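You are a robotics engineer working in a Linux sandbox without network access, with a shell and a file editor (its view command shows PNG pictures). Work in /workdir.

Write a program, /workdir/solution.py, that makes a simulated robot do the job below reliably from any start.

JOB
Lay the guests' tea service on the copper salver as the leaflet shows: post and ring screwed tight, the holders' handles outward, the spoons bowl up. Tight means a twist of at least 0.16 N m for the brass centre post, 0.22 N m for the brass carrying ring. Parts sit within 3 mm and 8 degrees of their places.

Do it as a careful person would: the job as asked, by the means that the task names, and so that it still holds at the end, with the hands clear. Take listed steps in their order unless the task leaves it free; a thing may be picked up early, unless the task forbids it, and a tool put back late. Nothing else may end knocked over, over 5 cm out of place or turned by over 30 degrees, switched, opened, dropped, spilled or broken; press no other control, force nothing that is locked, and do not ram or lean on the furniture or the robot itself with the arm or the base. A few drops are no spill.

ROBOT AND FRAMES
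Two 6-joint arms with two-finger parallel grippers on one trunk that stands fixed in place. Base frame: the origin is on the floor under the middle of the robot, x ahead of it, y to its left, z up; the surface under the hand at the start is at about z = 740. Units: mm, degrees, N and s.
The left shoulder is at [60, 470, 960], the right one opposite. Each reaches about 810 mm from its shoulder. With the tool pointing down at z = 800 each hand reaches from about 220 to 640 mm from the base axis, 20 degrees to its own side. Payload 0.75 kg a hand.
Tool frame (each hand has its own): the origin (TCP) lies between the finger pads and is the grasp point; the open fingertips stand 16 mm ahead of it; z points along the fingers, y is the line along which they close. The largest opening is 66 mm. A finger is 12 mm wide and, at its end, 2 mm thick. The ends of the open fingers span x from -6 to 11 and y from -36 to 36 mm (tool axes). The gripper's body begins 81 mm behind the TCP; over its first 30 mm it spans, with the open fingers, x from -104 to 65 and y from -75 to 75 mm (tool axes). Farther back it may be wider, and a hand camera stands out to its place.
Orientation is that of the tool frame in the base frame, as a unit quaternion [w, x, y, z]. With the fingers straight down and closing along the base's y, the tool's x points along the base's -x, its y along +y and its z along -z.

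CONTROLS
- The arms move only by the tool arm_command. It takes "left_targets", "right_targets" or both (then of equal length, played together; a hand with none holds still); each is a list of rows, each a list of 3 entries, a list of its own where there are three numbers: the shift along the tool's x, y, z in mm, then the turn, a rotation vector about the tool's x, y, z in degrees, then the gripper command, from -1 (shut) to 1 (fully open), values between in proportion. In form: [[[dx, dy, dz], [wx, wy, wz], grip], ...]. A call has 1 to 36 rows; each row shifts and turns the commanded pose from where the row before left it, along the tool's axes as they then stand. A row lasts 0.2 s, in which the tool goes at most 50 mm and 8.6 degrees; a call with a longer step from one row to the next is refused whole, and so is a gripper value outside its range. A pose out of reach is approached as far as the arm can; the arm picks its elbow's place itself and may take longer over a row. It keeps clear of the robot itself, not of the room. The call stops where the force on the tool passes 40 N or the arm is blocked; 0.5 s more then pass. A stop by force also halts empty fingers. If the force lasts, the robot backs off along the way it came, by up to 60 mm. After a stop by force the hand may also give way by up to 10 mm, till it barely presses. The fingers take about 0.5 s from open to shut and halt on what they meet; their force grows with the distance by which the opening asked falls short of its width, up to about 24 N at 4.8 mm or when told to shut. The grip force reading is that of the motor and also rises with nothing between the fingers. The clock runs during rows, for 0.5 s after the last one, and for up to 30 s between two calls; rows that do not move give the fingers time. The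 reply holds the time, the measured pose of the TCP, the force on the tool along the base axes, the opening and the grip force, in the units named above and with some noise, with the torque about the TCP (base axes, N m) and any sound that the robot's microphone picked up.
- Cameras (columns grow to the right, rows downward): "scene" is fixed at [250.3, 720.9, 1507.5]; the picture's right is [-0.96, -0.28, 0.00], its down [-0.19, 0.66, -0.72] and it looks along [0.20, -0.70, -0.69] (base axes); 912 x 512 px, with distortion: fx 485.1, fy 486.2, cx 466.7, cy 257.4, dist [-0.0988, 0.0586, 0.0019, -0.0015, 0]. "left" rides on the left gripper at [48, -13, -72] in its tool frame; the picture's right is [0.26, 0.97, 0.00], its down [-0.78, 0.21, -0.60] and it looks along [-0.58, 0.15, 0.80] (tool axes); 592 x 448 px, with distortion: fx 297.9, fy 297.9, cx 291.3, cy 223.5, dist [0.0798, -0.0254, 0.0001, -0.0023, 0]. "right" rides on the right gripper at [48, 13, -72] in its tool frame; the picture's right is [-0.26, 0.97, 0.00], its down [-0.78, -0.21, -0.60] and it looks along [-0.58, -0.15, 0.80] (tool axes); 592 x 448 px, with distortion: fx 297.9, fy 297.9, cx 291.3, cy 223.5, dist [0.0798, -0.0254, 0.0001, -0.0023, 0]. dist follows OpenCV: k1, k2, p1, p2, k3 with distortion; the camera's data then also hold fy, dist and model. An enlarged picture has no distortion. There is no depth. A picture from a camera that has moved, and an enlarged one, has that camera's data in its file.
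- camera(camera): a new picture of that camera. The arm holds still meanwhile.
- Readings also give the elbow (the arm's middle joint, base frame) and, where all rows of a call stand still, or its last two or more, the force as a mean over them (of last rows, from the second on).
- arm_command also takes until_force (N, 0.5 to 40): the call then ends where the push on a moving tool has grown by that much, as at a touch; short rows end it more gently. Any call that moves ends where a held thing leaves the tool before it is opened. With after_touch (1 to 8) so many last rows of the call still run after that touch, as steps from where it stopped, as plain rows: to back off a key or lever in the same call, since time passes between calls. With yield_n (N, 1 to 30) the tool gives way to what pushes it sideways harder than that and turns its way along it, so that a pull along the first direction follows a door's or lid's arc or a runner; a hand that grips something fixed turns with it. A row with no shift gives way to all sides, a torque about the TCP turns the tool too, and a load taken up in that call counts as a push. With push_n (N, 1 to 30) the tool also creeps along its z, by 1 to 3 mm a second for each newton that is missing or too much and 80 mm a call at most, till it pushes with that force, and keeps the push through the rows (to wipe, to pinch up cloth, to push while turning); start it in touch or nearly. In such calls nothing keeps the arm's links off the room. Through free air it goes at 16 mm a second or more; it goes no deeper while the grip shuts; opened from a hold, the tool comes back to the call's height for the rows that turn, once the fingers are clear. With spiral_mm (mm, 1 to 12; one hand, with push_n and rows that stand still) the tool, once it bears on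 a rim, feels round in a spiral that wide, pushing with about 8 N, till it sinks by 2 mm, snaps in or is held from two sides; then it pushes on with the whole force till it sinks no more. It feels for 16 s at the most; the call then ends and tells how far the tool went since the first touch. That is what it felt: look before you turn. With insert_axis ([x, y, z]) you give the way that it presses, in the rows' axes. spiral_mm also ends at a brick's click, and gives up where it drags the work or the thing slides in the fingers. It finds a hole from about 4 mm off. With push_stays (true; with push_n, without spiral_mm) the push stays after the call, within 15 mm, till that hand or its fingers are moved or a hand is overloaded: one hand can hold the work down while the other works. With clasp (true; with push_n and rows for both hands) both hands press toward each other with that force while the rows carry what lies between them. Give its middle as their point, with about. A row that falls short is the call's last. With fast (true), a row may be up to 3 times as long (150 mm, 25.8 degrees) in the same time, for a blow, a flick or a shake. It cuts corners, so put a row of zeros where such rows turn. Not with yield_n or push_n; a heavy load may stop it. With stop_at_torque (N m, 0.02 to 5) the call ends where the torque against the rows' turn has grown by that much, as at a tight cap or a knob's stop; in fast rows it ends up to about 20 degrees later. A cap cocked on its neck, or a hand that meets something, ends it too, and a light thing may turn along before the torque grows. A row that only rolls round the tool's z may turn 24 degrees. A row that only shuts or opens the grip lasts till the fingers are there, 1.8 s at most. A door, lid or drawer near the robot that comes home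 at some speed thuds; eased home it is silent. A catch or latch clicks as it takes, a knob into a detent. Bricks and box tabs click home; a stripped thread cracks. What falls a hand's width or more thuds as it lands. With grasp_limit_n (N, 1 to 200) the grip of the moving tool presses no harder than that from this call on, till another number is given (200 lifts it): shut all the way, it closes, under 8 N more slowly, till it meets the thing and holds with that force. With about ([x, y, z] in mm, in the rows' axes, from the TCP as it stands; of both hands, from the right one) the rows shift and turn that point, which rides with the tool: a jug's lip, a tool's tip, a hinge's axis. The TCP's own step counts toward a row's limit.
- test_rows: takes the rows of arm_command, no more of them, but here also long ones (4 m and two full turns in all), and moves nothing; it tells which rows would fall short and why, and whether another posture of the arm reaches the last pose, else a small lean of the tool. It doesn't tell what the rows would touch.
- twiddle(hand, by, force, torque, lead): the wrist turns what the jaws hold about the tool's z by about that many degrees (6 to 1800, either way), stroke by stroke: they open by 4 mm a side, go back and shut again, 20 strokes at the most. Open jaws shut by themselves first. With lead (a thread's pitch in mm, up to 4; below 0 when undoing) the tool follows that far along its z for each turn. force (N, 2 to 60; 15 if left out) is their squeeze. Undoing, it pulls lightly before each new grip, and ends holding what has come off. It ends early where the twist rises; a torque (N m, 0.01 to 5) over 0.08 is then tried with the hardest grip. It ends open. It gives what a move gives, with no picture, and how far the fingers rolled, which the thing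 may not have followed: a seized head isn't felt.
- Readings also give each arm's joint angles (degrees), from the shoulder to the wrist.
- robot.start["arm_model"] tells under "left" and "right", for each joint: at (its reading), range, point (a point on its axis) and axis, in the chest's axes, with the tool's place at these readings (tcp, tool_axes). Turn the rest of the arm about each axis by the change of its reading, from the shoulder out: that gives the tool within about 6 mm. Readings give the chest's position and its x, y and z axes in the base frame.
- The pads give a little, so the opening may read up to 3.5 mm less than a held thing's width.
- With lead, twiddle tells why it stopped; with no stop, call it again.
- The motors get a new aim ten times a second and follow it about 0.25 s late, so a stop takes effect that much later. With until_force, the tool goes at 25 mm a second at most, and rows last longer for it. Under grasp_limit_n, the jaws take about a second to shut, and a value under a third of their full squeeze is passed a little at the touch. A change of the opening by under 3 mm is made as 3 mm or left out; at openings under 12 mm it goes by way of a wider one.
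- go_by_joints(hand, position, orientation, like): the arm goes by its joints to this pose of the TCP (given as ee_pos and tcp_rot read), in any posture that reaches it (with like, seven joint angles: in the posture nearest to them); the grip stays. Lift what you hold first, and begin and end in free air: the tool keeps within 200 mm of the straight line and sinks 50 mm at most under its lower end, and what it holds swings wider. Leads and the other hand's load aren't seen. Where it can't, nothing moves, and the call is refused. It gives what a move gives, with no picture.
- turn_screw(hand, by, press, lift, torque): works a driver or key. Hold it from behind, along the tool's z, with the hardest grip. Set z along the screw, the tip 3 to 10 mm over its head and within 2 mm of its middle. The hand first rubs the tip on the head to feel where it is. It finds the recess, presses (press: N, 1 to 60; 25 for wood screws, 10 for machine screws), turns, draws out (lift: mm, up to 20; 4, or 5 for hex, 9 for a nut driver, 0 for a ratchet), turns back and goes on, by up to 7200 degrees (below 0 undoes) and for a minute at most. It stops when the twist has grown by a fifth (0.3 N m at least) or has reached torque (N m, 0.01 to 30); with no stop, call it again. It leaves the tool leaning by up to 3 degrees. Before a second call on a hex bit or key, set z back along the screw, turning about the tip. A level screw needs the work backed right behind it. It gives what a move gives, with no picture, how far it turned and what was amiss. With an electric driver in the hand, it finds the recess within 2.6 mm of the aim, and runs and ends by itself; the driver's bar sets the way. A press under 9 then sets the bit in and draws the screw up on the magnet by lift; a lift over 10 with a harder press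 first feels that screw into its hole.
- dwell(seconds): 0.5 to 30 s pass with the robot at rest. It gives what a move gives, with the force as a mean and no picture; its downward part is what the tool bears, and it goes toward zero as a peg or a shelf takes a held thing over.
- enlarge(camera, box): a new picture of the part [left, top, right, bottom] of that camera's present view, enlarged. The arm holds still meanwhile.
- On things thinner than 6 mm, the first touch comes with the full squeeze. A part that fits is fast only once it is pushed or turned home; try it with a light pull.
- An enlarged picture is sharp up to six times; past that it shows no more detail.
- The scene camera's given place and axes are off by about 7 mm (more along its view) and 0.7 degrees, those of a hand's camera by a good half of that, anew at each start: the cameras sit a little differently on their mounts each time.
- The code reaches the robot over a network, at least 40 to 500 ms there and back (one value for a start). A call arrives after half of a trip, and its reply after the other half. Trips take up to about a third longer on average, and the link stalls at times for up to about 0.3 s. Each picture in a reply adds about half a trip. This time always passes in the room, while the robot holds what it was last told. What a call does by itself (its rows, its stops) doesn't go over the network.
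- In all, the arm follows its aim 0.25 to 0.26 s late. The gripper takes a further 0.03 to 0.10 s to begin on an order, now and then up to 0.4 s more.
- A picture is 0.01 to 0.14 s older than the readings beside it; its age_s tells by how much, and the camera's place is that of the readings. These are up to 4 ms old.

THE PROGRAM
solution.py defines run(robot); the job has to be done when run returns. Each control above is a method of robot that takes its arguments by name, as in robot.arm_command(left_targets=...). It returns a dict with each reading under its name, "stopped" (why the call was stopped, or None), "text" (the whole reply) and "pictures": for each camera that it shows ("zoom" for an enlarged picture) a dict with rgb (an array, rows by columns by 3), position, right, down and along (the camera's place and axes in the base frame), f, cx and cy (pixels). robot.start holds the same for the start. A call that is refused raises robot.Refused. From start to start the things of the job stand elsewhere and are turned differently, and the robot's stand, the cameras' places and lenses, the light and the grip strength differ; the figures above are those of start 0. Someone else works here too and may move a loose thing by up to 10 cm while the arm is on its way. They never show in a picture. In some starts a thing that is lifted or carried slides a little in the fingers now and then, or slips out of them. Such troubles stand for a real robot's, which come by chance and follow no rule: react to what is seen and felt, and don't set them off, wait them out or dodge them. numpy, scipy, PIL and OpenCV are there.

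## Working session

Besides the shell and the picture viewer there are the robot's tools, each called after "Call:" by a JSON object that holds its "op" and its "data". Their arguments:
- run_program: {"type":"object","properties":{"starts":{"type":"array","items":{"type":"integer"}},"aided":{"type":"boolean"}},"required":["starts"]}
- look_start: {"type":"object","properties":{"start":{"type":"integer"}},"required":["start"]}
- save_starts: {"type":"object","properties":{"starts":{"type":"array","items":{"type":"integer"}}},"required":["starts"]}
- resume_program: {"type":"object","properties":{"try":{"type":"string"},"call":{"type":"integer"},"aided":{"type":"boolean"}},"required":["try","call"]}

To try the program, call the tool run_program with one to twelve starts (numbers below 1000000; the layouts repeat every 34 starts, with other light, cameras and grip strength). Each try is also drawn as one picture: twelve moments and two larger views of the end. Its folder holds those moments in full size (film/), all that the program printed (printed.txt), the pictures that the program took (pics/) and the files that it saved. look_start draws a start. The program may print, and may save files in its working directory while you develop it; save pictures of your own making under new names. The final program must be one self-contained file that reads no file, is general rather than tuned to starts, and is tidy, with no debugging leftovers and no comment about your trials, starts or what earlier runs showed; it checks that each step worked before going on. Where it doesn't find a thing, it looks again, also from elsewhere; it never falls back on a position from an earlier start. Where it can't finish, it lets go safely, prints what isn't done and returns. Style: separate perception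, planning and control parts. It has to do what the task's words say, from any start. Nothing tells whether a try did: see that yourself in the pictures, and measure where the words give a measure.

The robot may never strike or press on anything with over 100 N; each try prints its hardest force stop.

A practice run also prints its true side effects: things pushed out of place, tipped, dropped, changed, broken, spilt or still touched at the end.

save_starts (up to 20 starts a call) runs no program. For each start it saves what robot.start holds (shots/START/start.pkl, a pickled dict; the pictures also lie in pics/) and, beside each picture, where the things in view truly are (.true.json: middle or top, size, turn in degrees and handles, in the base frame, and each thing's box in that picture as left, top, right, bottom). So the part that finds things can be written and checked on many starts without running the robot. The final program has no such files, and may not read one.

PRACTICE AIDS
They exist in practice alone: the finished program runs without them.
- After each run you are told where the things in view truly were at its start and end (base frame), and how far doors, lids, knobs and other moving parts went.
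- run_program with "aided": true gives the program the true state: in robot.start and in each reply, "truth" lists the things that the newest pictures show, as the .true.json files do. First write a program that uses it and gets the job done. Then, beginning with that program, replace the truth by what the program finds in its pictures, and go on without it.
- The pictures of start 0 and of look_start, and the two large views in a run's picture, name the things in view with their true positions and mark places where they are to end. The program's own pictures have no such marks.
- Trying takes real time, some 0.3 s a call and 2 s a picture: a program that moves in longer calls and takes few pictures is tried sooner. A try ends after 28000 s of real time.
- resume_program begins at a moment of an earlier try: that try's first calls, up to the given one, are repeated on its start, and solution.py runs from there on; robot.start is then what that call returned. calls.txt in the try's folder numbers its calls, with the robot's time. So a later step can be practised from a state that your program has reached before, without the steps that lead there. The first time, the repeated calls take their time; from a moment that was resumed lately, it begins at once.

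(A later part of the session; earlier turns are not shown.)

Call:
{"op": "run_program", "data": {"starts": [58,64,65,66,67,68]}}

```text
start 58: the program ran to its end; ended at 2447 s after 1341 calls; force stops 0; side effects: none; picture: runs/039_start58/film.png
truly, at the start (base frame, mm): copper service salver middle [535.0, 170.0, 774.0], turned -90.0 degrees; copper sugar dish middle [400.0, -25.0, 769.0], turned 115.0 degrees; copper glass holder middle [416.0, 377.0, 774.0], turned 90.0 degrees; blue-rimmed tea glass middle [413.0, 564.0, 783.0], turned 18.0 degrees; copper glass lid middle [411.0, -138.0, 770.0], turned 155.0 degrees; guest spoon middle [677.0, 35.0, 804.0], turned -90.0 degrees; copper glass holder middle [502.0, 377.0, 774.0], turned 90.0 degrees; blue-rimmed tea glass middle [502.0, 485.0, 795.0], turned -90.0 degrees; copper glass lid middle [502.0, -148.0, 770.0], turned -90.0 degrees; guest spoon middle [677.0, -7.0, 804.0], turned -90.0 degrees; copper glass holder middle [588.0, 377.0, 774.0], turned 90.0 degrees; blue-rimmed tea glass middle [588.0, 485.0, 795.0], turned -90.0 degrees; copper glass lid middle [625.0, -241.0, 758.0], turned -174.0 degrees; guest spoon middle [677.0, -49.0, 804.0], turned -90.0 degrees; copper glass holder middle [674.0, 377.0, 774.0], turned 90.0 degrees; blue-rimmed tea glass middle [674.0, 485.0, 795.0], turned -90.0 degrees
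truly, at the end (base frame, mm): copper service salver middle [514.0, 179.0, 774.0], turned -87.0 degrees; copper sugar dish middle [515.0, 179.0, 861.0], turned -47.0 degrees; copper glass holder middle [519.0, 88.0, 778.0], turned -87.0 degrees; blue-rimmed tea glass middle [519.0, 99.0, 811.0], turned 152.0 degrees; copper glass lid middle [595.0, 183.0, 866.0], turned 136.0 degrees; guest spoon middle [575.0, 249.0, 808.0], turned -100.0 degrees; copper glass holder middle [510.0, 270.0, 778.0], turned 93.0 degrees; blue-rimmed tea glass middle [595.0, 183.0, 811.0], turned 122.0 degrees; copper glass lid middle [519.0, 99.0, 866.0], turned -132.0 degrees; guest spoon middle [446.0, 242.0, 808.0], turned 110.0 degrees; copper glass holder middle [423.0, 173.0, 778.0], turned -176.0 degrees; blue-rimmed tea glass middle [511.0, 258.0, 811.0], turned -111.0 degrees; copper glass lid middle [436.0, 174.0, 866.0], turned 159.0 degrees; guest spoon middle [585.0, 118.0, 808.0], turned 167.0 degrees; copper glass holder middle [606.0, 184.0, 778.0], turned 2.0 degrees; blue-rimmed tea glass middle [435.0, 174.0, 811.0], turned -65.0 degrees

start 64: the program ran to its end; ended at 1840 s after 998 calls; force stops 0; side effects: none; picture: runs/039_start64/film.png
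truly, at the start (base frame, mm): copper service salver middle [385.0, 70.0, 774.0], turned -90.0 degrees; copper sugar dish middle [308.0, -121.0, 769.0], turned -71.0 degrees; copper glass holder middle [266.0, 277.0, 774.0], turned 90.0 degrees; blue-rimmed tea glass middle [247.0, 429.0, 795.0], turned 1.0 degrees; copper glass lid middle [249.0, -242.0, 770.0], turned 92.0 degrees; guest spoon middle [527.0, -65.0, 804.0], turned -90.0 degrees; copper glass holder middle [352.0, 277.0, 774.0], turned 90.0 degrees; blue-rimmed tea glass middle [352.0, 385.0, 795.0], turned -90.0 degrees; copper glass lid middle [352.0, -248.0, 770.0], turned -90.0 degrees; guest spoon middle [527.0, -107.0, 804.0], turned -90.0 degrees; copper glass holder middle [438.0, 277.0, 774.0], turned 90.0 degrees; blue-rimmed tea glass middle [438.0, 385.0, 795.0], turned -90.0 degrees; copper glass lid middle [502.0, -314.0, 764.0], turned -1.0 degrees; guest spoon middle [527.0, -149.0, 804.0], turned -90.0 degrees; copper glass holder middle [524.0, 277.0, 774.0], turned 90.0 degrees; blue-rimmed tea glass middle [524.0, 385.0, 795.0], turned -90.0 degrees
truly, at the end (base frame, mm): copper service salver middle [391.0, 71.0, 774.0], turned -91.0 degrees; copper sugar dish middle [391.0, 71.0, 861.0], turned -10.0 degrees; copper glass holder middle [389.0, -20.0, 778.0], turned -92.0 degrees; blue-rimmed tea glass middle [392.0, 151.0, 811.0], turned -80.0 degrees; copper glass lid middle [391.0, -7.0, 866.0], turned -89.0 degrees; guest spoon middle [461.0, 136.0, 808.0], turned -108.0 degrees; copper glass holder middle [392.0, 163.0, 778.0], turned 89.0 degrees; blue-rimmed tea glass middle [390.0, -8.0, 811.0], turned -59.0 degrees; copper glass lid middle [471.0, 71.0, 866.0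], turned 29.0 degrees; guest spoon middle [324.0, 141.0, 808.0], turned -127.0 degrees; copper glass holder middle [483.0, 70.0, 778.0], turned -2.0 degrees; blue-rimmed tea glass middle [471.0, 70.0, 811.0], turned 52.0 degrees; copper glass lid middle [393.0, 151.0, 866.0], turned 96.0 degrees; guest spoon middle [323.0, 8.0, 808.0], turned 171.0 degrees; copper glass holder middle [300.0, 73.0, 778.0], turned 180.0 degrees; blue-rimmed tea glass middle [311.0, 72.0, 811.0], turned 171.0 degrees

start 65: the program ran to its end; ended at 1727 s after 1033 calls; force stops 0; side effects: none; picture: runs/039_start65/film.png
truly, at the start (base frame, mm): copper service salver middle [435.0, 170.0, 774.0], turned -90.0 degrees; copper sugar dish middle [346.0, -22.0, 769.0], turned 110.0 degrees; copper glass holder middle [316.0, 377.0, 774.0], turned 90.0 degrees; blue-rimmed tea glass middle [312.0, 564.0, 783.0], turned 22.0 degrees; copper glass lid middle [339.0, -124.0, 770.0], turned -180.0 degrees; guest spoon middle [577.0, 35.0, 804.0], turned -90.0 degrees; copper glass holder middle [402.0, 377.0, 774.0], turned 90.0 degrees; blue-rimmed tea glass middle [402.0, 485.0, 795.0], turned -90.0 degrees; copper glass lid middle [373.0, -246.0, 758.0], turned 66.0 degrees; guest spoon middle [577.0, -7.0, 804.0], turned -90.0 degrees; copper glass holder middle [488.0, 377.0, 774.0], turned 90.0 degrees; blue-rimmed tea glass middle [488.0, 485.0, 795.0], turned -90.0 degrees; copper glass lid middle [488.0, -148.0, 770.0], turned -90.0 degrees; guest spoon middle [577.0, -49.0, 804.0], turned -90.0 degrees; copper glass holder middle [574.0, 377.0, 774.0], turned 90.0 degrees; blue-rimmed tea glass middle [574.0, 485.0, 795.0], turned -90.0 degrees
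truly, at the end (base frame, mm): copper service salver middle [438.0, 168.0, 774.0], turned -90.0 degrees; copper sugar dish middle [438.0, 167.0, 861.0], turned 111.0 degrees; copper glass holder middle [438.0, 260.0, 778.0], turned 87.0 degrees; blue-rimmed tea glass middle [518.0, 168.0, 811.0], turned 80.0 degrees; copper glass lid middle [518.0, 167.0, 866.0], turned 151.0 degrees; guest spoon middle [369.0, 234.0, 808.0], turned -77.0 degrees; copper glass holder middle [530.0, 167.0, 778.0], turned 0.0 degrees; blue-rimmed tea glass middle [438.0, 88.0, 811.0], turned -132.0 degrees; copper glass lid middle [438.0, 88.0, 866.0], turned -160.0 degrees; guest spoon middle [508.0, 233.0, 808.0], turned -103.0 degrees; copper glass holder middle [437.0, 76.0, 778.0], turned -90.0 degrees; blue-rimmed tea glass middle [439.0, 248.0, 811.0], turned 25.0 degrees; copper glass lid middle [439.0, 247.0, 866.0], turned -63.0 degrees; guest spoon middle [506.0, 101.0, 808.0], turned -92.0 degrees; copper glass holder middle [347.0, 168.0, 778.0], turned 180.0 degrees; blue-rimmed tea glass middle [359.0, 167.0, 811.0], turned -159.0 degrees

start 66: the program ran to its end; ended at 2014 s after 1131 calls; force stops 0; side effects: none; picture: runs/039_start66/film.png
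truly, at the start (base frame, mm): copper service salver middle [435.0, 70.0, 774.0], turned -90.0 degrees; copper sugar dish middle [333.0, -135.0, 769.0], turned -90.0 degrees; copper glass holder middle [316.0, 277.0, 774.0], turned 90.0 degrees; blue-rimmed tea glass middle [294.0, 523.0, 765.0], turned -177.0 degrees; copper glass lid middle [266.0, -228.0, 765.0], turned -137.0 degrees; guest spoon middle [577.0, -65.0, 804.0], turned -90.0 degrees; copper glass holder middle [402.0, 277.0, 774.0], turned 90.0 degrees; blue-rimmed tea glass middle [402.0, 385.0, 795.0], turned -90.0 degrees; copper glass lid middle [417.0, -316.0, 761.0], turned 14.0 degrees; guest spoon middle [577.0, -107.0, 804.0], turned -90.0 degrees; copper glass holder middle [488.0, 277.0, 774.0], turned 90.0 degrees; blue-rimmed tea glass middle [488.0, 385.0, 795.0], turned -90.0 degrees; copper glass lid middle [533.0, -347.0, 758.0], turned -98.0 degrees; guest spoon middle [577.0, -149.0, 804.0], turned -90.0 degrees; copper glass holder middle [574.0, 277.0, 774.0], turned 90.0 degrees; blue-rimmed tea glass middle [574.0, 385.0, 795.0], turned -90.0 degrees
truly, at the end (base frame, mm): copper service salver middle [441.0, 70.0, 774.0], turned -90.0 degrees; copper sugar dish middle [441.0, 70.0, 861.0], turned 98.0 degrees; copper glass holder middle [349.0, 70.0, 778.0], turned 180.0 degrees; blue-rimmed tea glass middle [441.0, 150.0, 811.0], turned 153.0 degrees; copper glass lid middle [521.0, 71.0, 866.0], turned 108.0 degrees; guest spoon middle [510.0, 135.0, 808.0], turned -107.0 degrees; copper glass holder middle [441.0, 163.0, 778.0], turned 89.0 degrees; blue-rimmed tea glass middle [521.0, 70.0, 811.0], turned 87.0 degrees; copper glass lid middle [361.0, 70.0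, 866.0], turned 162.0 degrees; guest spoon middle [375.0, 138.0, 808.0], turned -159.0 degrees; copper glass holder middle [441.0, -21.0, 778.0], turned -88.0 degrees; blue-rimmed tea glass middle [441.0, -10.0, 811.0], turned -114.0 degrees; copper glass lid middle [441.0, -9.0, 866.0], turned 51.0 degrees; guest spoon middle [504.0, 3.0, 808.0], turned -74.0 degrees; copper glass holder middle [532.0, 69.0, 778.0], turned -1.0 degrees; blue-rimmed tea glass middle [362.0, 69.0, 811.0], turned -152.0 degrees

start 67: the program ran to its end; ended at 1762 s after 1048 calls; force stops 0; side effects: none; picture: runs/039_start67/film.png
truly, at the start (base frame, mm): copper service salver middle [435.0, 120.0, 774.0], turned -90.0 degrees; copper sugar dish middle [333.0, -85.0, 769.0], turned -90.0 degrees; copper glass holder middle [316.0, 327.0, 774.0], turned 90.0 degrees; blue-rimmed tea glass middle [315.0, 470.0, 795.0], turned -151.0 degrees; copper glass lid middle [316.0, -198.0, 770.0], turned -90.0 degrees; guest spoon middle [577.0, -15.0, 804.0], turned -90.0 degrees; copper glass holder middle [402.0, 327.0, 774.0], turned 90.0 degrees; blue-rimmed tea glass middle [402.0, 435.0, 795.0], turned -90.0 degrees; copper glass lid middle [536.0, -285.0, 758.0], turned -31.0 degrees; guest spoon middle [577.0, -57.0, 804.0], turned -90.0 degrees; copper glass holder middle [488.0, 327.0, 774.0], turned 90.0 degrees; blue-rimmed tea glass middle [488.0, 435.0, 795.0], turned -90.0 degrees; copper glass lid middle [488.0, -198.0, 770.0], turned -90.0 degrees; guest spoon middle [577.0, -99.0, 804.0], turned -90.0 degrees; copper glass holder middle [574.0, 327.0, 774.0], turned 90.0 degrees; blue-rimmed tea glass middle [574.0, 435.0, 795.0],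 turned -90.0 degrees
truly, at the end (base frame, mm): copper service salver middle [442.0, 116.0, 774.0], turned -91.0 degrees; copper sugar dish middle [442.0, 116.0, 861.0], turned -153.0 degrees; copper glass holder middle [534.0, 115.0, 778.0], turned -2.0 degrees; blue-rimmed tea glass middle [442.0, 195.0, 811.0], turned -141.0 degrees; copper glass lid middle [523.0, 114.0, 866.0], turned -113.0 degrees; guest spoon middle [507.0, 182.0, 808.0], turned -112.0 degrees; copper glass holder middle [350.0, 117.0, 778.0], turned 180.0 degrees; blue-rimmed tea glass middle [362.0, 117.0, 811.0], turned -160.0 degrees; copper glass lid middle [441.0, 37.0, 866.0], turned 85.0 degrees; guest spoon middle [375.0, 182.0, 808.0], turned -73.0 degrees; copper glass holder middle [440.0, 25.0, 778.0], turned -90.0 degrees; blue-rimmed tea glass middle [441.0, 37.0, 811.0], turned 20.0 degrees; copper glass lid middle [443.0, 195.0, 866.0], turned -45.0 degrees; guest spoon middle [504.0, 49.0, 808.0], turned -93.0 degrees; copper glass holder middle [443.0, 208.0, 778.0], turned 89.0 degrees; blue-rimmed tea glass middle [522.0, 114.0, 811.0], turned 115.0 degrees

start 68: the program ran to its end; ended at 2464 s after 1289 calls; force stops 0; side effects: none; picture: runs/039_start68/film.png
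truly, at the start (base frame, mm): copper service salver middle [485.0, 70.0, 774.0], turned -90.0 degrees; copper sugar dish middle [383.0, -135.0, 769.0], turned -90.0 degrees; copper glass holder middle [366.0, 277.0, 774.0], turned 90.0 degrees; blue-rimmed tea glass middle [352.0, 373.0, 795.0], turned -81.0 degrees; copper glass lid middle [366.0, -248.0, 770.0], turned -90.0 degrees; guest spoon middle [627.0, -65.0, 804.0], turned -90.0 degrees; copper glass holder middle [452.0, 277.0, 774.0], turned 90.0 degrees; blue-rimmed tea glass middle [452.0, 385.0, 795.0], turned -90.0 degrees; copper glass lid middle [607.0, -323.0, 758.0], turned 92.0 degrees; guest spoon middle [627.0, -107.0, 804.0], turned -90.0 degrees; copper glass holder middle [538.0, 277.0, 774.0], turned 90.0 degrees; blue-rimmed tea glass middle [538.0, 385.0, 795.0], turned -90.0 degrees; copper glass lid middle [534.0, -326.0, 758.0], turned 93.0 degrees; guest spoon middle [627.0, -149.0, 804.0], turned -90.0 degrees; copper glass holder middle [624.0, 277.0, 774.0], turned 90.0 degrees; blue-rimmed tea glass middle [624.0, 385.0, 795.0], turned -90.0 degrees
truly, at the end (base frame, mm): copper service salver middle [464.0, 90.0, 774.0], turned -88.0 degrees; copper sugar dish middle [464.0, 89.0, 861.0], turned -36.0 degrees; copper glass holder middle [468.0, -2.0, 778.0], turned -85.0 degrees; blue-rimmed tea glass middle [543.0, 91.0, 811.0], turned 116.0 degrees; copper glass lid middle [462.0, 170.0, 866.0], turned -136.0 degrees; guest spoon middle [526.0, 159.0, 808.0], turned 73.0 degrees; copper glass holder middle [461.0, 182.0, 778.0], turned 91.0 degrees; blue-rimmed tea glass middle [385.0, 88.0, 811.0], turned 132.0 degrees; copper glass lid middle [467.0, 11.0, 866.0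], turned 93.0 degrees; guest spoon middle [422.0, 133.0, 758.0], turned -155.0 degrees; copper glass holder middle [372.0, 87.0, 778.0], turned -178.0 degrees; blue-rimmed tea glass middle [462.0, 170.0, 811.0], turned 95.0 degrees; copper glass lid middle [543.0, 92.0, 866.0], turned -122.0 degrees; guest spoon middle [626.0, -149.0, 804.0], turned -90.0 degrees; copper glass holder middle [555.0, 92.0, 778.0], turned 2.0 degrees; blue-rimmed tea glass middle [467.0, 10.0, 811.0], turned -85.0 degrees
```

```bash
cd /workdir; cp -r src src_039; for s in 58 64 65 66 67 68; do echo "== $s"; grep -E "SETBACK|Not done|laid|Traceback|  ! " runs/039_start$s/out.txt | cut -c1-150; done
```

```text
== 58
[380 641s 60c] SETBACK the ring doesn't go in
[958 1591s 153c] SETBACK the fingers didn't close on the spoon
[1039 1766s 171c] SETBACK the fingers didn't close on the spoon
[1159 2047s 212c] SETBACK the fingers didn't close on the spoon
[1176 2080s 215c] SETBACK the fingers didn't close on the spoon
The service is laid.
== 64
[412 635s 46c] SETBACK the holder doesn't sit in its place
[607 1021s 91c] SETBACK the glass isn't where it was
The service is laid.
== 65
[652 973s 100c]   ! arm_command stopped in row 5 (right hand): the held thing left the tool; the commanded pose is now the measured one ['heard: thud'
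[652 973s 100c] SETBACK the right arm was stopped: stopped in row 5 (right hand): the held thing left the tool; the commanded pose is now the measured
The service is laid.
== 66
[512 738s 59c] SETBACK the holder doesn't sit in its place
[669 1040s 103c] SETBACK the glass doesn't sit in its place
[775 1228s 126c] SETBACK the glass doesn't sit in its place
The service is laid.
== 67
[583 890s 102c] SETBACK the glass doesn't sit in its place
The service is laid.
== 68
[494 783s 76c] SETBACK the holder doesn't sit in its place
[519 828s 82c] SETBACK the holder doesn't sit in its place
[687 1167s 136c] SETBACK the glass isn't where it was
[1274 2411s 315c]   ! arm_command stopped in row 3 (right hand): the held thing left the tool; the commanded pose is now the measured one ['stopped in
[1274 2411s 315c] SETBACK the right arm was stopped: stopped in row 3 (right hand): the held thing left the tool; the commanded pose is now the measur
[1287 2448s 324c] SETBACK there is no way to move the spoon
[1287 2448s 324c] SETBACK there is no way to move the spoon
[1287 2448s 324c] SETBACK there is no way to move the spoon
[1287 2448s 325c] SETBACK there is no way to move the spoon
[1287 2448s 325c] SETBACK there is no way to move the spoon
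[1287 2448s 325c] SETBACK there is no way to move the spoon
[1287 2448s 325c] SETBACK there is no way to move the spoon
[1287 2448s 325c] SETBACK there is no way to move the spoon
[1287 2448s 325c] SETBACK there is no way to move the spoon
[1287 2448s 325c] SETBACK there is no way to move the spoon
[1287 2448s 326c] SETBACK there is no way to move the spoon
Not done: 3 x spoon
```

View /workdir/runs/039_start68/film.png

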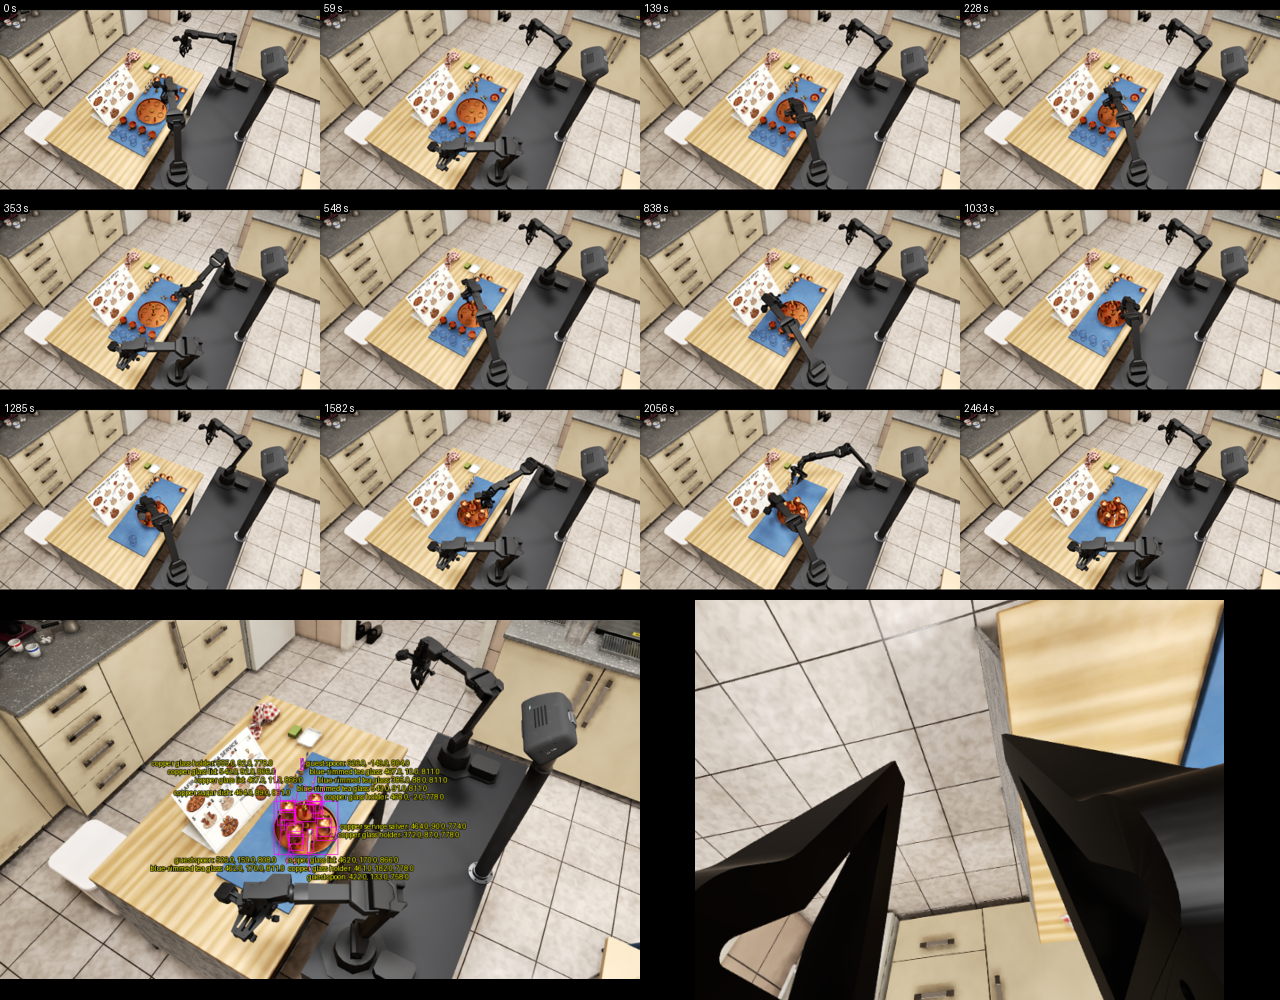

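```bash
cd /workdir; awk -F'[][ ]' '$2>=1150 && $2<=1290' runs/039_start68/out.txt | cut -c1-210 | grep -v "locate" | head -150
```

```text
[1152 2146s 274c] plan watch [-201.47  192.23  197.19] [-0.87  0.49 -0.08]
[1154 2150s 276c] plan watch [193.6  166.94 174.19] [-0.7  -0.72  0.  ]
[1157 2158s 279c]   held spoon change [  -2.2   -0.7    4.4 -102.4  -12.6 -138.8] foot [57.4  7.2 79.3] dfoot [3.4 0.7 0.1] [396.3 151.4 809.1] t2.0 y54 sup 0.5 pre 0.87 [111.  53.  60.] gap 2.9
[1157 2158s 279c]  release (None, '[399.4  19.4 756. ] t0.0 y46', array([ 0.42,  0.45, -0.79]))
[1161 2175s 279c] plan watch [-171.57  198.5   191.19] [-0.79  0.6  -0.08]
[1163 2179s 281c] plan watch [108.17 198.59 259.66] [-0.76 -0.65  0.  ]
[1166 2188s 284c]   held spoon change [ 1.5  0.6  2.4  1.  -0.4  0.7] foot [58.2  7.1 82.3] dfoot [ 0.8 -0.2  2.9] [401.7  21.  808.8] t1.1 y45 sup 0.55 pre 0.94 [111.  54.  57.] gap 2.9
[1166 2188s 284c]  release (None, '[399.4  19.4 756. ] t0.0 y46', array([ 0.4 ,  0.46, -0.79]))
[1173 2201s 284c]    settle 6 err [ 2.21  2.77 14.34]
[1174 2203s 284c]    dip err [ 5.82  6.85 14.17] F [-1.5, -2.0, 12.4]
[1175 2205s 284c]    slide 22.0 err [ 7.05  8.75 19.  ] [-0.52 -2.71 -0.71] F [0.1, -0.8, 13.7]
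[1176 2207s 284c]    slide 22.0 err [10.63  7.27 18.98] [-0.3  -3.06  1.71] F [3.0, 2.7, 13.8]
[1176 2207s 284c]   LOWER short 53.0
[1177 2208s 284c]    slide 70.0 err [ 0.97 -0.49  0.97] [ 0.21 -0.03  0.03] F [-1.7, -2.1, -0.7]
[1178 2208s 286c]   held spoon change [-0.   0.  -0.  -0.4  0.   0.2] foot [58.2  7.8 82.2] dfoot [-0.   0.8 -0.1] [410.2  26.2 809.1] t3.2 y45 sup 0.48 pre 0.9 [112.] gap 2.6
[1178 2208s 286c]  release (None, '[399.4  19.4 756. ] t0.0 y46', array([ 0.41,  0.45, -0.79]))
[1179 2212s 286c]    slide 70.0 err [ 0.85 -0.19 -0.94] [-0.01  0.02  0.32] F [2.6, 3.8, -1.1]
[1179 2212s 286c] plan watch [-174.95  203.08  204.14] [-0.8   0.6  -0.07]
[1182 2221s 287c] plan watch [ 99.74 310.92 218.74] [-0.76 -0.65  0.  ]
[1185 2231s 291c]   held spoon change [ 0.3 -0.1  2.5  1.3  2.7  1.3] foot [62.1  7.2 82. ] dfoot [ 4.  -0.6 -0.2] [398.6  15.9 805.5] t2.4 y44 sup 0.52 pre 0.89 [85. 52. 50.] gap 2.6
[1185 2231s 291c]  release (None, '[399.4  19.4 756. ] t0.0 y46', array([ 0.41,  0.5 , -0.77]))
[1194 2249s 291c]    settle 8 err [0.89 1.63 8.81]
[1195 2250s 291c]    dip err [-0.15  0.11 -2.56] F [0.1, -0.2, 2.4]
[1196 2252s 291c]    slide 22.0 err [ 0.47 -0.14  0.89] [ 0.25  0.13 -0.08] F [0.6, 0.3, 1.9]
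[1197 2254s 291c]    slide 22.0 err [ 0.16 -0.79 -0.41] [ 0.23  0.9  -0.05] F [-2.7, -4.1, 1.2]
[1198 2255s 291c]    slide 22.0 err [2.83 3.3  5.46] [ 0.04 -0.76  0.01] F [0.7, 0.4, 5.2]
[1199 2256s 291c]    slide 22.0 err [2.96 4.38 5.26] [-0.02 -1.09 -0.33] F [1.6, 3.0, 7.3]
[1200 2257s 291c]    slide 22.0 err [3.1  4.79 5.27] [-0.07 -1.21 -0.48] F [1.8, 2.6, 6.8]
[1200 2257s 291c]   LOWER short 12.2
[1201 2259s 291c]    slide 70.0 err [-1.14 -1.69  2.96] [-0.02 -0.    0.25] F [-2.4, -3.6, -0.3]
[1202 2260s 291c]    slide 70.0 err [-0.59 -0.72  2.04] [-0.08 -0.08 -0.14] F [0.1, 0.9, -1.1]
[1203 2262s 291c]    slide 70.0 err [-0.22 -2.03  1.93] [ 0.21 -0.1   0.09] F [1.2, 0.6, -0.5]
[1204 2262s 293c]   held spoon change [ -7.6  -1.5   6.4 114.   12.2 135.9] foot [62.4  5.2 81.9] dfoot [ 0.3 -2.1 -0.2] [403.8  20.8 809.3] t1.1 y-131 sup 0.77 pre 1.16 [83.] gap 2.6
[1204 2262s 293c]  release (None, '[396.4 151.9 756. ] t0.0 y-119', array([ 0.29,  0.58, -0.76]))
[1208 2276s 293c] plan watch [-179.72  184.09  179.09] [-0.93  0.37 -0.06]
[1210 2280s 295c] plan watch [175.93 178.92 166.16] [-0.71 -0.7   0.  ]
[1213 2285s 298c]   held spoon change [-0.1 -0.  -0.4  0.8  2.7  2.3] foot [65.8  6.5 78.6] dfoot [ 3.4  1.3 -3.3] [395.2 148.3 811.9] t2.3 y-121 sup 0.74 pre 1.11 [79. 52. 46.] gap 2.6
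[1213 2285s 299c]  release (None, '[396.3 151.9 756. ] t0.0 y-119', array([ 0.28,  0.62, -0.73]))
[1215 2294s 299c]    settle 1 err [0.6  1.41 7.12]
[1216 2295s 299c]    dip err [ 0.43 -0.78 -2.03] F [-0.3, 0.2, 2.7]
[1217 2296s 299c]    slide 22.0 err [-0.08 -1.   -0.75] [ 0.2   0.78 -0.27] F [-4.4, -8.6, 1.0]
[1218 2298s 299c]    slide 22.0 err [ 0.22 -1.42 -1.75] [ 0.43  0.28 -0.21] F [0.8, 1.5, 1.6]
[1219 2299s 299c]    slide 22.0 err [2.38 2.4  7.93] [ 0.47 -0.17 -0.28] F [-4.2, -7.6, 4.1]
[1220 2300s 299c]    slide 22.0 err [2.93 3.49 7.91] [ 0.61 -0.41 -0.26] F [-4.1, -8.0, 5.2]
[1221 2301s 299c]    slide 22.0 err [2.29 3.02 7.91] [ 0.63 -0.2  -0.31] F [1.6, 1.1, 6.1]
[1221 2301s 299c]   LOWER short 12.4
[1222 2303s 299c]    slide 70.0 err [-0.77  0.41 -4.  ] [-0.19  0.05 -0.15] F [3.8, 9.4, -0.6]
[1223 2304s 299c]    slide 70.0 err [ 0.51 -1.2  -1.53] [0.25 0.13 0.21] F [1.1, 0.5, -1.1]
[1224 2306s 299c]    slide 70.0 err [-1.59 -0.85 -0.37] [0.09 0.2  0.03] F [-2.3, -5.4, -1.9]
[1225 2306s 299c]   held spoon change [ 0.  -0.   0.   1.6 -0.   1.9] foot [65.6  6.5 78.8] dfoot [-0.2 -0.   0.2] [397.7 154.  807.6] t0.4 y-121 sup 0.78 pre 1.18 [80.] gap 2.6
[1225 2306s 299c]  release (None, '[399.3  19.  756. ] t0.0 y-164', array([ 0.62,  0.26, -0.74]))
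[1229 2319s 299c] plan watch [-182.17  232.09  224.62] [-0.47  0.88 -0.08]
[1231 2324s 301c] plan watch [ 79.24 224.34 164.96] [-0.79 -0.62  0.  ]
[1235 2331s 305c]   held spoon NOT SEEN sup 0.64 pre 1.01 [100.  35.  49.] gap 2.6
[1235 2331s 305c]  release (None, '[399.4  18.9 756. ] t0.0 y-164', array([ 0.62,  0.26, -0.74]))
[1244 2347s 305c]    settle 8 err [1.84 1.87 9.23]
[1245 2349s 305c]    dip err [ 1.87 -1.83 -3.44] F [-0.8, -1.9, 1.5]
[1246 2351s 305c]    slide 22.0 err [ 0.91 -0.6   1.34] [0.77 0.91 2.09] F [-1.1, -0.7, 0.9]
[1247 2353s 305c]    slide 22.0 err [ 0.34 -0.7   0.73] [ 0.04  0.07 -1.78] F [0.3, -0.3, 1.8]
[1248 2356s 305c]    slide 22.0 err [2.03 1.1  6.15] [0.64 0.28 1.46] F [-3.1, -4.3, 7.2]
[1249 2357s 305c]    slide 22.0 err [2.65 1.02 6.26] [0.7  0.12 1.16] F [-4.1, -7.2, 6.2]
[1250 2358s 305c]    slide 22.0 err [2.89 0.83 6.14] [0.73 0.06 0.81] F [-0.5, -2.8, 7.9]
[1250 2358s 305c]   LOWER short 13.8
[1251 2359s 305c]    slide 70.0 err [ 0.06 -0.7  -2.73] [ 0.2   0.25 -0.41] F [-0.4, -3.4, -2.0]
[1252 2361s 305c]    slide 70.0 err [ 1.38  0.48 -0.23] [-0.09  0.07 -0.29] F [1.7, 2.8, -0.1]
[1253 2362s 305c]    slide 70.0 err [ 1.21 -0.11  0.89] [-0.09  0.04 -0.2 ] F [-1.2, -2.9, -2.5]
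[1254 2362s 306c]   held spoon change [ 0.  -0.3 -0.   1.9  0.   1.7] foot [65.5  5.6 79. ] dfoot [-0.1 -0.9  0.2] [403.8  21.1 808.9] t0.3 y-167 sup 0.73 pre 1.11 [101.] gap 2.2
[1254 2362s 306c]  release (None, '[396.3 151.8 756. ] t0.0 y-164', array([ 0.61,  0.29, -0.74]))
[1259 2378s 307c] plan watch [-97.8  247.45 202.13] [-0.52  0.85 -0.06]
[1261 2382s 308c] plan watch [152.75 266.59 199.27] [-0.93 -0.37  0.  ]
[1264 2387s 311c]   held spoon change [ 0.2  0.   1.6 -1.7  3.5 -0.7] foot [70.5  7.  76.3] dfoot [ 5.   1.4 -2.7] [391.8 152.2 816. ] t2.5 y-162 sup 0.6 pre 0.97 [91. 46. 44.] gap 2.2
[1264 2387s 311c]  release (None, '[396.3 151.8 756. ] t0.0 y-164', array([ 0.66,  0.29, -0.69]))
[1265 2392s 311c]    slide 70.0 err [-3.29  0.04 -4.61] [ 0.14  0.35 -0.22] F [0.3, -0.3, -2.8]
[1265 2392s 311c] plan watch [-16.74 261.13 173.86] [-0.49  0.87 -0.09]
[1267 2397s 312c] plan watch [-342.44   64.14  238.77] [-1.   -0.06  0.  ]
[1270 2402s 315c]   held spoon change [ 1.1  0.2  1.8  0.3 -0.1 -0.2] foot [71.4  6.5 78.2] dfoot [ 0.9 -0.5  2. ] [394.6 152.4 805.6] t0.9 y-164 sup 0.63 pre 0.98 [79. 51. 33.] gap 2.2
[1270 2402s 315c]  release (None, '[396.3 151.7 756. ] t0.0 y-164', array([ 0.65,  0.29, -0.7 ]))
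[1274 2411s 315c]   ! arm_command stopped in row 3 (right hand): the held thing left the tool; the commanded pose is now the measured one ['stopped in row 3 (right hand): the held thing left the tool; the comma
[1274 2411s 315c] SETBACK the right arm was stopped: stopped in row 3 (right hand): the held thing left the tool; the commanded pose is now the measured one
[1276 2414s 315c]    slide 70.0 err [-0.26 -0.12  1.14] [ 0.16 -0.15 -0.12] F [-1.1, -2.2, -0.6]
[1277 2416s 315c]    grip 40 gap 40.0 0.1
[1287 2448s 323c]   seated spoon [396.3 152.3 756.1] t4.6 y18 moved [-0.1  0.7  0.1] sup 0.39 pre 0.39 [96. 68. 48.]
[1287 2448s 323c]   seated spoon [400.   17.3 756. ] t4.1 y138 moved [ 0.5 -1.4 -0. ] sup 0.38 pre 0.3 [41.  0. 49.]
[1287 2448s 323c]   seated spoon [532.2  21.6 756. ] t3.3 y105 moved [-0.2 -0.1  0. ] sup 0.24 pre 0.15 [0. 9. 0.]
[1287 2448s 323c]   seated spoon [629.7 -69.1 752. ] t0.1 y-180 moved [-0. -0.  0.] sup 0.12 pre -0.04 [ 0. 21.  0.]
[1287 2448s 323c]   seated spoon [ 629.5 -111.1  752. ] t0.1 y-0 moved [-0. -0.  0.] sup 0.11 pre 0.07 [0. 5. 0.]
[1287 2448s 324c]   refine spoon [400.2 177.6 758.2] t89.9 y25 moved [-2.1 -0.3 -0. ] sup 0.57 pre 0.89 [42. 73. 79.]
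[1287 2448s 324c]   refine spoon [407.9 160.7 759. ] t91.2 y-154 moved [-8.8 -0.6  0.8] sup 0.51 pre 0.77 [26. 41. 46.]
[1287 2448s 324c] RECOGNISE [-170.46    7.08] [-10.46 167.08] 0.88 True 3 views; missing [] 
[1287 2448s 324c] plan pull None
[1287 2448s 324c] checkpoint 1287
[1287 2448s 324c] FILL spoon 1
[1287 2448s 324c] plan None
[1287 2448s 324c] plan None
[1287 2448s 324c] SETBACK there is no way to move the spoon
[1287 2448s 324c] plan pull None
[1287 2448s 324c] checkpoint 1287
[1287 2448s 324c] FILL spoon 1
[1287 2448s 324c] plan None
[1287 2448s 324c] plan None
[1287 2448s 324c] SETBACK there is no way to move the spoon
[1287 2448s 324c] plan pull None
[1287 2448s 324c] checkpoint 1287
[1287 2448s 324c] FILL spoon 1
[1287 2448s 324c] plan None
[1287 2448s 324c] plan None
[1287 2448s 324c] SETBACK there is no way to move the spoon
[1287 2448s 324c] plan pull None
[1287 2448s 324c] checkpoint 1287
[1287 2448s 324c] FILL spoon 1
[1287 2448s 324c] plan None
[1287 2448s 325c] plan None
[1287 2448s 325c] SETBACK there is no way to move the spoon
[1287 2448s 325c] plan pull None
[1287 2448s 325c] checkpoint 1287
[1287 2448s 325c] FILL spoon 1
[1287 2448s 325c] plan None
[1287 2448s 325c] plan None
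[1287 2448s 325c] SETBACK there is no way to move the spoon
[1287 2448s 325c] plan pull None
[1287 2448s 325c] checkpoint 1287
[1287 2448s 325c] FILL spoon 1
[1287 2448s 325c] plan None
[1287 2448s 325c] plan None
[1287 2448s 325c] SETBACK there is no way to move the spoon
[1287 2448s 325c] plan pull None
[1287 2448s 325c] checkpoint 1287
[1287 2448s 325c] FILL spoon 1
[1287 2448s 325c] plan None
[1287 2448s 325c] plan None
[1287 2448s 325c] SETBACK there is no way to move the spoon
[1287 2448s 325c] plan pull None
[1287 2448s 325c] checkpoint 1287
[1287 2448s 325c] FILL spoon 1
[1287 2448s 325c] plan None
[1287 2448s 325c] plan None
[1287 2448s 325c] SETBACK there is no way to move the spoon
[1287 2448s 325c] plan pull None
[1287 2448s 325c] checkpoint 1287
[1287 2448s 325c] FILL spoon 1
[1287 2448s 325c] plan None
[1287 2448s 325c] plan None
[1287 2448s 325c] SETBACK there is no way to move the spoon
[1287 2448s 325c] plan pull None
[1287 2448s 325c] checkpoint 1287
[1287 2448s 325c] FILL spoon 1
[1287 2448s 325c] plan None
[1287 2448s 325c] plan None
[1287 2448s 325c] SETBACK there is no way to move the spoon
[1287 2448s 325c] plan pull None
```

```bash
cd /workdir; awk -F'[][ ]' '$2>=1040 && $2<=1152' runs/039_start68/out.txt | cut -c1-210 | grep -v "locate\|plan watch\|checkpoint\|plan pull" | head -120
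```

```text
[1040 1881s 237c]    dip err [ 0.59 -0.2  -2.79] F [-0.3, -0.5, 2.5]
[1041 1883s 237c]    slide 22.0 err [1.25 0.74 2.77] [ 0.23  0.22 -0.75] F [-1.1, -1.4, 1.7]
[1042 1884s 237c]    slide 22.0 err [-0.09  1.62 -0.28] [ 0.83 -0.19 -0.12] F [-0.2, -0.3, 2.6]
[1043 1886s 237c]    slide 22.0 err [ 1.05 -0.99  0.09] [ 0.09  0.36 -0.51] F [0.1, 1.4, 2.2]
[1044 1887s 237c]    slide 22.0 err [0.38 0.69 2.02] [ 0.49 -0.23 -0.16] F [-1.0, -2.3, 3.0]
[1045 1888s 237c]    slide 22.0 err [0.37 1.58 3.34] [ 0.57 -0.28 -0.11] F [-4.1, -6.6, 3.7]
[1045 1888s 237c]   LOWER short 0.8
[1050 1904s 243c]   held spoon change [-0.6  0.5 -0.4  2.1  2.1 -1. ] foot [78.5  4.8 83.2] dfoot [ 2.5 -3.9 -3. ] [400.2  17.1 756.5] t3.2 y30 sup 0.57 pre 0.95 [99. 34. 33.] gap 1.9
[1050 1904s 243c]   LOWER beside False [0.66 0.04]
[1052 1910s 243c]    grip 31.8 gap 31.7 0.1
[1053 1912s 243c]    slide 70.0 err [ 1.22 -0.11  1.09] [-0.14 -0.05  0.22] F [1.2, 2.2, -1.0]
[1054 1913s 243c]    grip 40 gap 39.7 0.1
[1056 1913s 246c]   seated spoon [399.8  17.2 756. ] t3.1 y32 moved [-1.3 -0.8 -0.4] sup 0.6 pre 0.94 [96. 41.]
[1056 1913s 246c] PLACE spoon 2 off [-0.5  2.4 -0.1] tilt 3.1 yaw 76
[1056 1913s 246c] FILL spoon 0
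[1056 1913s 247c] plan ('spoon', '[399.8  17.2 756. ] t3.1 y32', 'left', np.float64(1.9), None)
[1058 1928s 247c]  grip (np.int64(52), 'w', array(4.8), array([397.5 ,  18.65, 850.69]), array([ 0.22,  0.2 , -0.95]))
[1061 1936s 249c]   seated spoon [398.8  18.5 756. ] t2.7 y24 moved [-1.   1.3  0. ] sup 0.78 pre 0.98 [94.]
[1061 1936s 249c]  grip (np.int64(51), 'w', array(4.8), array([397.96,  18.98, 851.12]), array([ 0.13,  0.17, -0.98]))
[1062 1940s 249c]    slide 70.0 err [-0.1   0.16 -1.75] [-0.06  0.07  0.27] F [7.1, -11.0, 0.5]
[1063 1942s 249c]    slide 70.0 err [ 1.36  2.93 -2.14] [0.3  0.26 0.03] F [-2.4, 4.4, -2.5]
[1064 1942s 250c]   seated spoon [398.7  18.  756. ] t5.2 y-157 moved [-0.1 -0.6  0. ] sup 0.67 pre 0.8 [78.]
[1066 1946s 250c]    settle 2 err [-0.36 -0.03  1.62]
[1067 1949s 250c]    slide 22.0 err [-0.15 -0.79 -0.5 ] [-0.21  0.21  0.08] F [4.8, -7.9, -0.7]
[1067 1949s 250c]    settle 0 err [-0.15 -0.79 -0.5 ]
[1068 1952s 250c]    grip 0 gap 4.5 6.1
[1069 1955s 250c]    slide 22.0 err [0.93 1.37 0.28] [ 0.01  0.04 -0.15] F [-3.4, 5.4, -1.9]
[1070 1956s 250c]    slide 70.0 err [-0.55  1.09 -2.11] [0.13 0.17 0.16] F [6.4, -11.0, 0.0]
[1071 1958s 250c]    slide 70.0 err [ 1.01 -0.59  1.97] [-0.19  0.13  0.01] F [-1.7, 3.1, -2.0]
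[1072 1959s 250c]    slide 70.0 err [ 1.07 -0.25  2.71] [-0.43  0.11  0.07] F [-0.2, 0.7, -1.0]
[1073 1960s 250c]    slide 70.0 err [ 0.26  1.54 -1.89] [0.02 0.36 0.39] F [6.3, -9.8, 1.2]
[1074 1962s 250c]    grip 0 gap 3.8 24.4
[1074 1962s 250c]   DRAWN
[1075 1962s 252c]   held spoon NOT SEEN sup 0.41 pre 0.25 [54.] gap 3.8
[1075 1962s 252c]  release (0, '[528.7 154.  756. ] t0.0 y-104', array([-0.07, -0.26, -0.96]))
[1086 1999s 255c]   held spoon change [  7.2  -1.5   4.5 -49.4   5.7 169.7] foot [-25.3   5.3  94.1] dfoot [-4.8  5.6  0.7] [525.8 159.1 807.8] t4.4 y80 sup 0.54 pre 0.74 [23. 37. 55.] gap 3.8
[1086 1999s 255c]  release (0, '[529.  154.6 756. ] t0.0 y76', array([-0.02, -0.3 , -0.95]))
[1087 2003s 255c]    slide 70.0 err [ 0.62 -0.62 -0.26] [ 0.21 -0.01  0.12] F [2.3, -1.1, -0.2]
[1094 2024s 259c]   held spoon change [   3.7   -2.2    0.8   46.3  -11.4 -170.2] foot [-22.1   5.1  94.6] dfoot [ 3.2 -0.2  0.5] [527.5 151.3 808. ] t3.7 y-107 sup 0.52 pre 0.77 [26. 36. 39.] gap 3.8
[1094 2024s 259c]  release (0, '[529.1 154.9 756. ] t0.0 y-104', array([ 0.  , -0.24, -0.97]))
[1095 2028s 259c]    slide 70.0 err [-0.2   1.58 -1.02] [-0.08  0.02 -0.14] F [-4.5, 2.3, -2.1]
[1100 2038s 263c]   held spoon change [ 1.4  0.9  0.5  2.3 -2.8  0.9] foot [-25.3   1.9  94.1] dfoot [-3.2 -3.2 -0.5] [535.2 157.5 807.5] t3.6 y-104 sup 0.7 pre 0.97 [19. 25. 36.] gap 3.8
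[1100 2038s 263c]  release (0, '[529.1 154.9 756. ] t0.0 y-104', array([-0.05, -0.28, -0.96]))
[1108 2053s 263c]    settle 7 err [ 1.48 -0.64  5.02]
[1109 2055s 263c]    dip err [-1.11  0.7  -4.08] F [-3.5, 2.4, 0.3]
[1110 2056s 263c]    slide 22.0 err [-0.28  0.34  0.4 ] [-0.61 -0.32  0.64] F [-6.7, 3.8, -0.1]
[1111 2057s 263c]    slide 22.0 err [1.2  0.84 1.88] [ 0.19 -0.4   0.43] F [7.9, -4.7, -1.3]
[1112 2059s 263c]    slide 22.0 err [-0.02  0.38 -0.53] [-0.5  -0.71  0.43] F [-8.2, 4.6, 0.0]
[1113 2060s 263c]    slide 22.0 err [ 2.74 -0.22  2.77] [ 0.38 -0.74  0.37] F [8.4, -4.5, -0.3]
[1113 2060s 263c]   LOWER short 0.3
[1118 2072s 266c]   held spoon change [  3.5  -0.3   0.6 -50.5   4.5 171.4] foot [-26.2   2.9  93.3] dfoot [-1.   1.  -0.8] [529.5 156.5 755.3] t1.4 y77 sup 0.63 pre 0.7 [ 8. 23. 27.] gap 3.8
[1118 2072s 266c]   LOWER beside False [0.37 0.56]
[1120 2076s 266c]    grip 31.8 gap 31.7 0.0
[1121 2078s 266c]    slide 70.0 err [-0.83  1.6   0.58] [-0.34  0.25  0.09] F [-4.3, 1.8, -1.0]
[1122 2079s 266c]    grip 40 gap 39.7 0.1
[1124 2079s 268c]   seated spoon [530.7 153.9 756.1] t5.3 y-108 moved [ 1.5 -2.5 -0.6] sup 0.71 pre 0.98 [121.  52.]
[1124 2079s 268c] PLACE spoon 0 off [ 2.6  2.4 -0.1] tilt 5.3 yaw 116
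[1124 2079s 268c] FILL spoon 1
[1124 2079s 270c] plan ('spoon', '[ 629.4 -110.4  751.7] t3.8 y89', 'right', np.float64(6.5), array([399.35,  19.37, 756.  ]))
[1126 2094s 270c]  grip (np.int64(5), 'w', array(4.8), array([ 622.77, -111.87,  848.12]), array([ 0.21,  0.56, -0.8 ]))
[1129 2100s 271c]   seated spoon [ 630.1 -110.5  751.9] t5.0 y90 moved [ 0.7 -0.2  0.2] sup 0.75 pre 1.14 [116.]
[1129 2100s 271c]  grip (np.int64(5), 'w', array(4.8), array([ 621.49, -111.72,  848.13]), array([ 0.22,  0.56, -0.8 ]))
[1130 2104s 271c]    slide 70.0 err [ 0.39 -0.05  0.15] [-0.05 -0.17  0.16] F [6.0, 2.4, 0.0]
[1131 2105s 271c]    slide 70.0 err [-1.14 -0.24  0.13] [-0.07 -0.07  0.05] F [1.4, 1.5, -0.3]
[1132 2105s 273c]   seated spoon [ 630.2 -110.7  751.8] t4.9 y90 moved [ 0.1 -0.2 -0. ] sup 0.77 pre 1.19 [130.]
[1132 2105s 273c]    settle 0 err [-1.17 -0.32  0.34]
[1133 2109s 273c]    slide 22.0 err [-0.11 -1.42 -1.23] [ 0.06  0.06 -0.04] F [7.4, 3.8, -0.2]
[1141 2120s 273c]    settle 8 err [-0.35 -0.08 -0.94]
[1142 2123s 273c]    grip 0 gap 4.5 6.9
[1143 2128s 273c]    slide 22.0 err [0.79 0.57 1.97] [ 0.04  0.01 -0.06] F [1.3, 0.6, -1.4]
[1144 2129s 273c]    slide 70.0 err [-0.63 -0.38  0.73] [ 0.08 -0.07 -0.04] F [11.1, 4.9, 1.9]
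[1145 2130s 273c]    slide 70.0 err [-1.86 -1.12 -3.8 ] [-0.26  0.12  0.  ] F [5.9, 2.9, -1.0]
[1146 2132s 273c]    slide 70.0 err [ 0.63 -0.75  2.2 ] [ 0.21 -0.01 -0.16] F [7.3, 3.5, 0.1]
[1147 2133s 273c]    slide 70.0 err [-0.86  0.32 -1.88] [-0.17 -0.08  0.29] F [7.3, 3.0, 0.1]
[1148 2135s 273c]    grip 0 gap 3.5 24.7
[1148 2135s 273c]   DRAWN
[1149 2135s 273c]   held spoon change [ -1.9  -0.7   1.4 102.8   7.9 146.9] foot [54.   6.5 79.2] dfoot [-0.1  5.3 -0.2] [ 622.5 -108.5  799.5] t3.8 y-105 sup 0.49 pre 0.85 [95.] gap 3.5
[1149 2135s 273c]  release (None, '[396.7 152.3 756. ] t0.0 y-119', array([ 0.34,  0.47, -0.82]))
```

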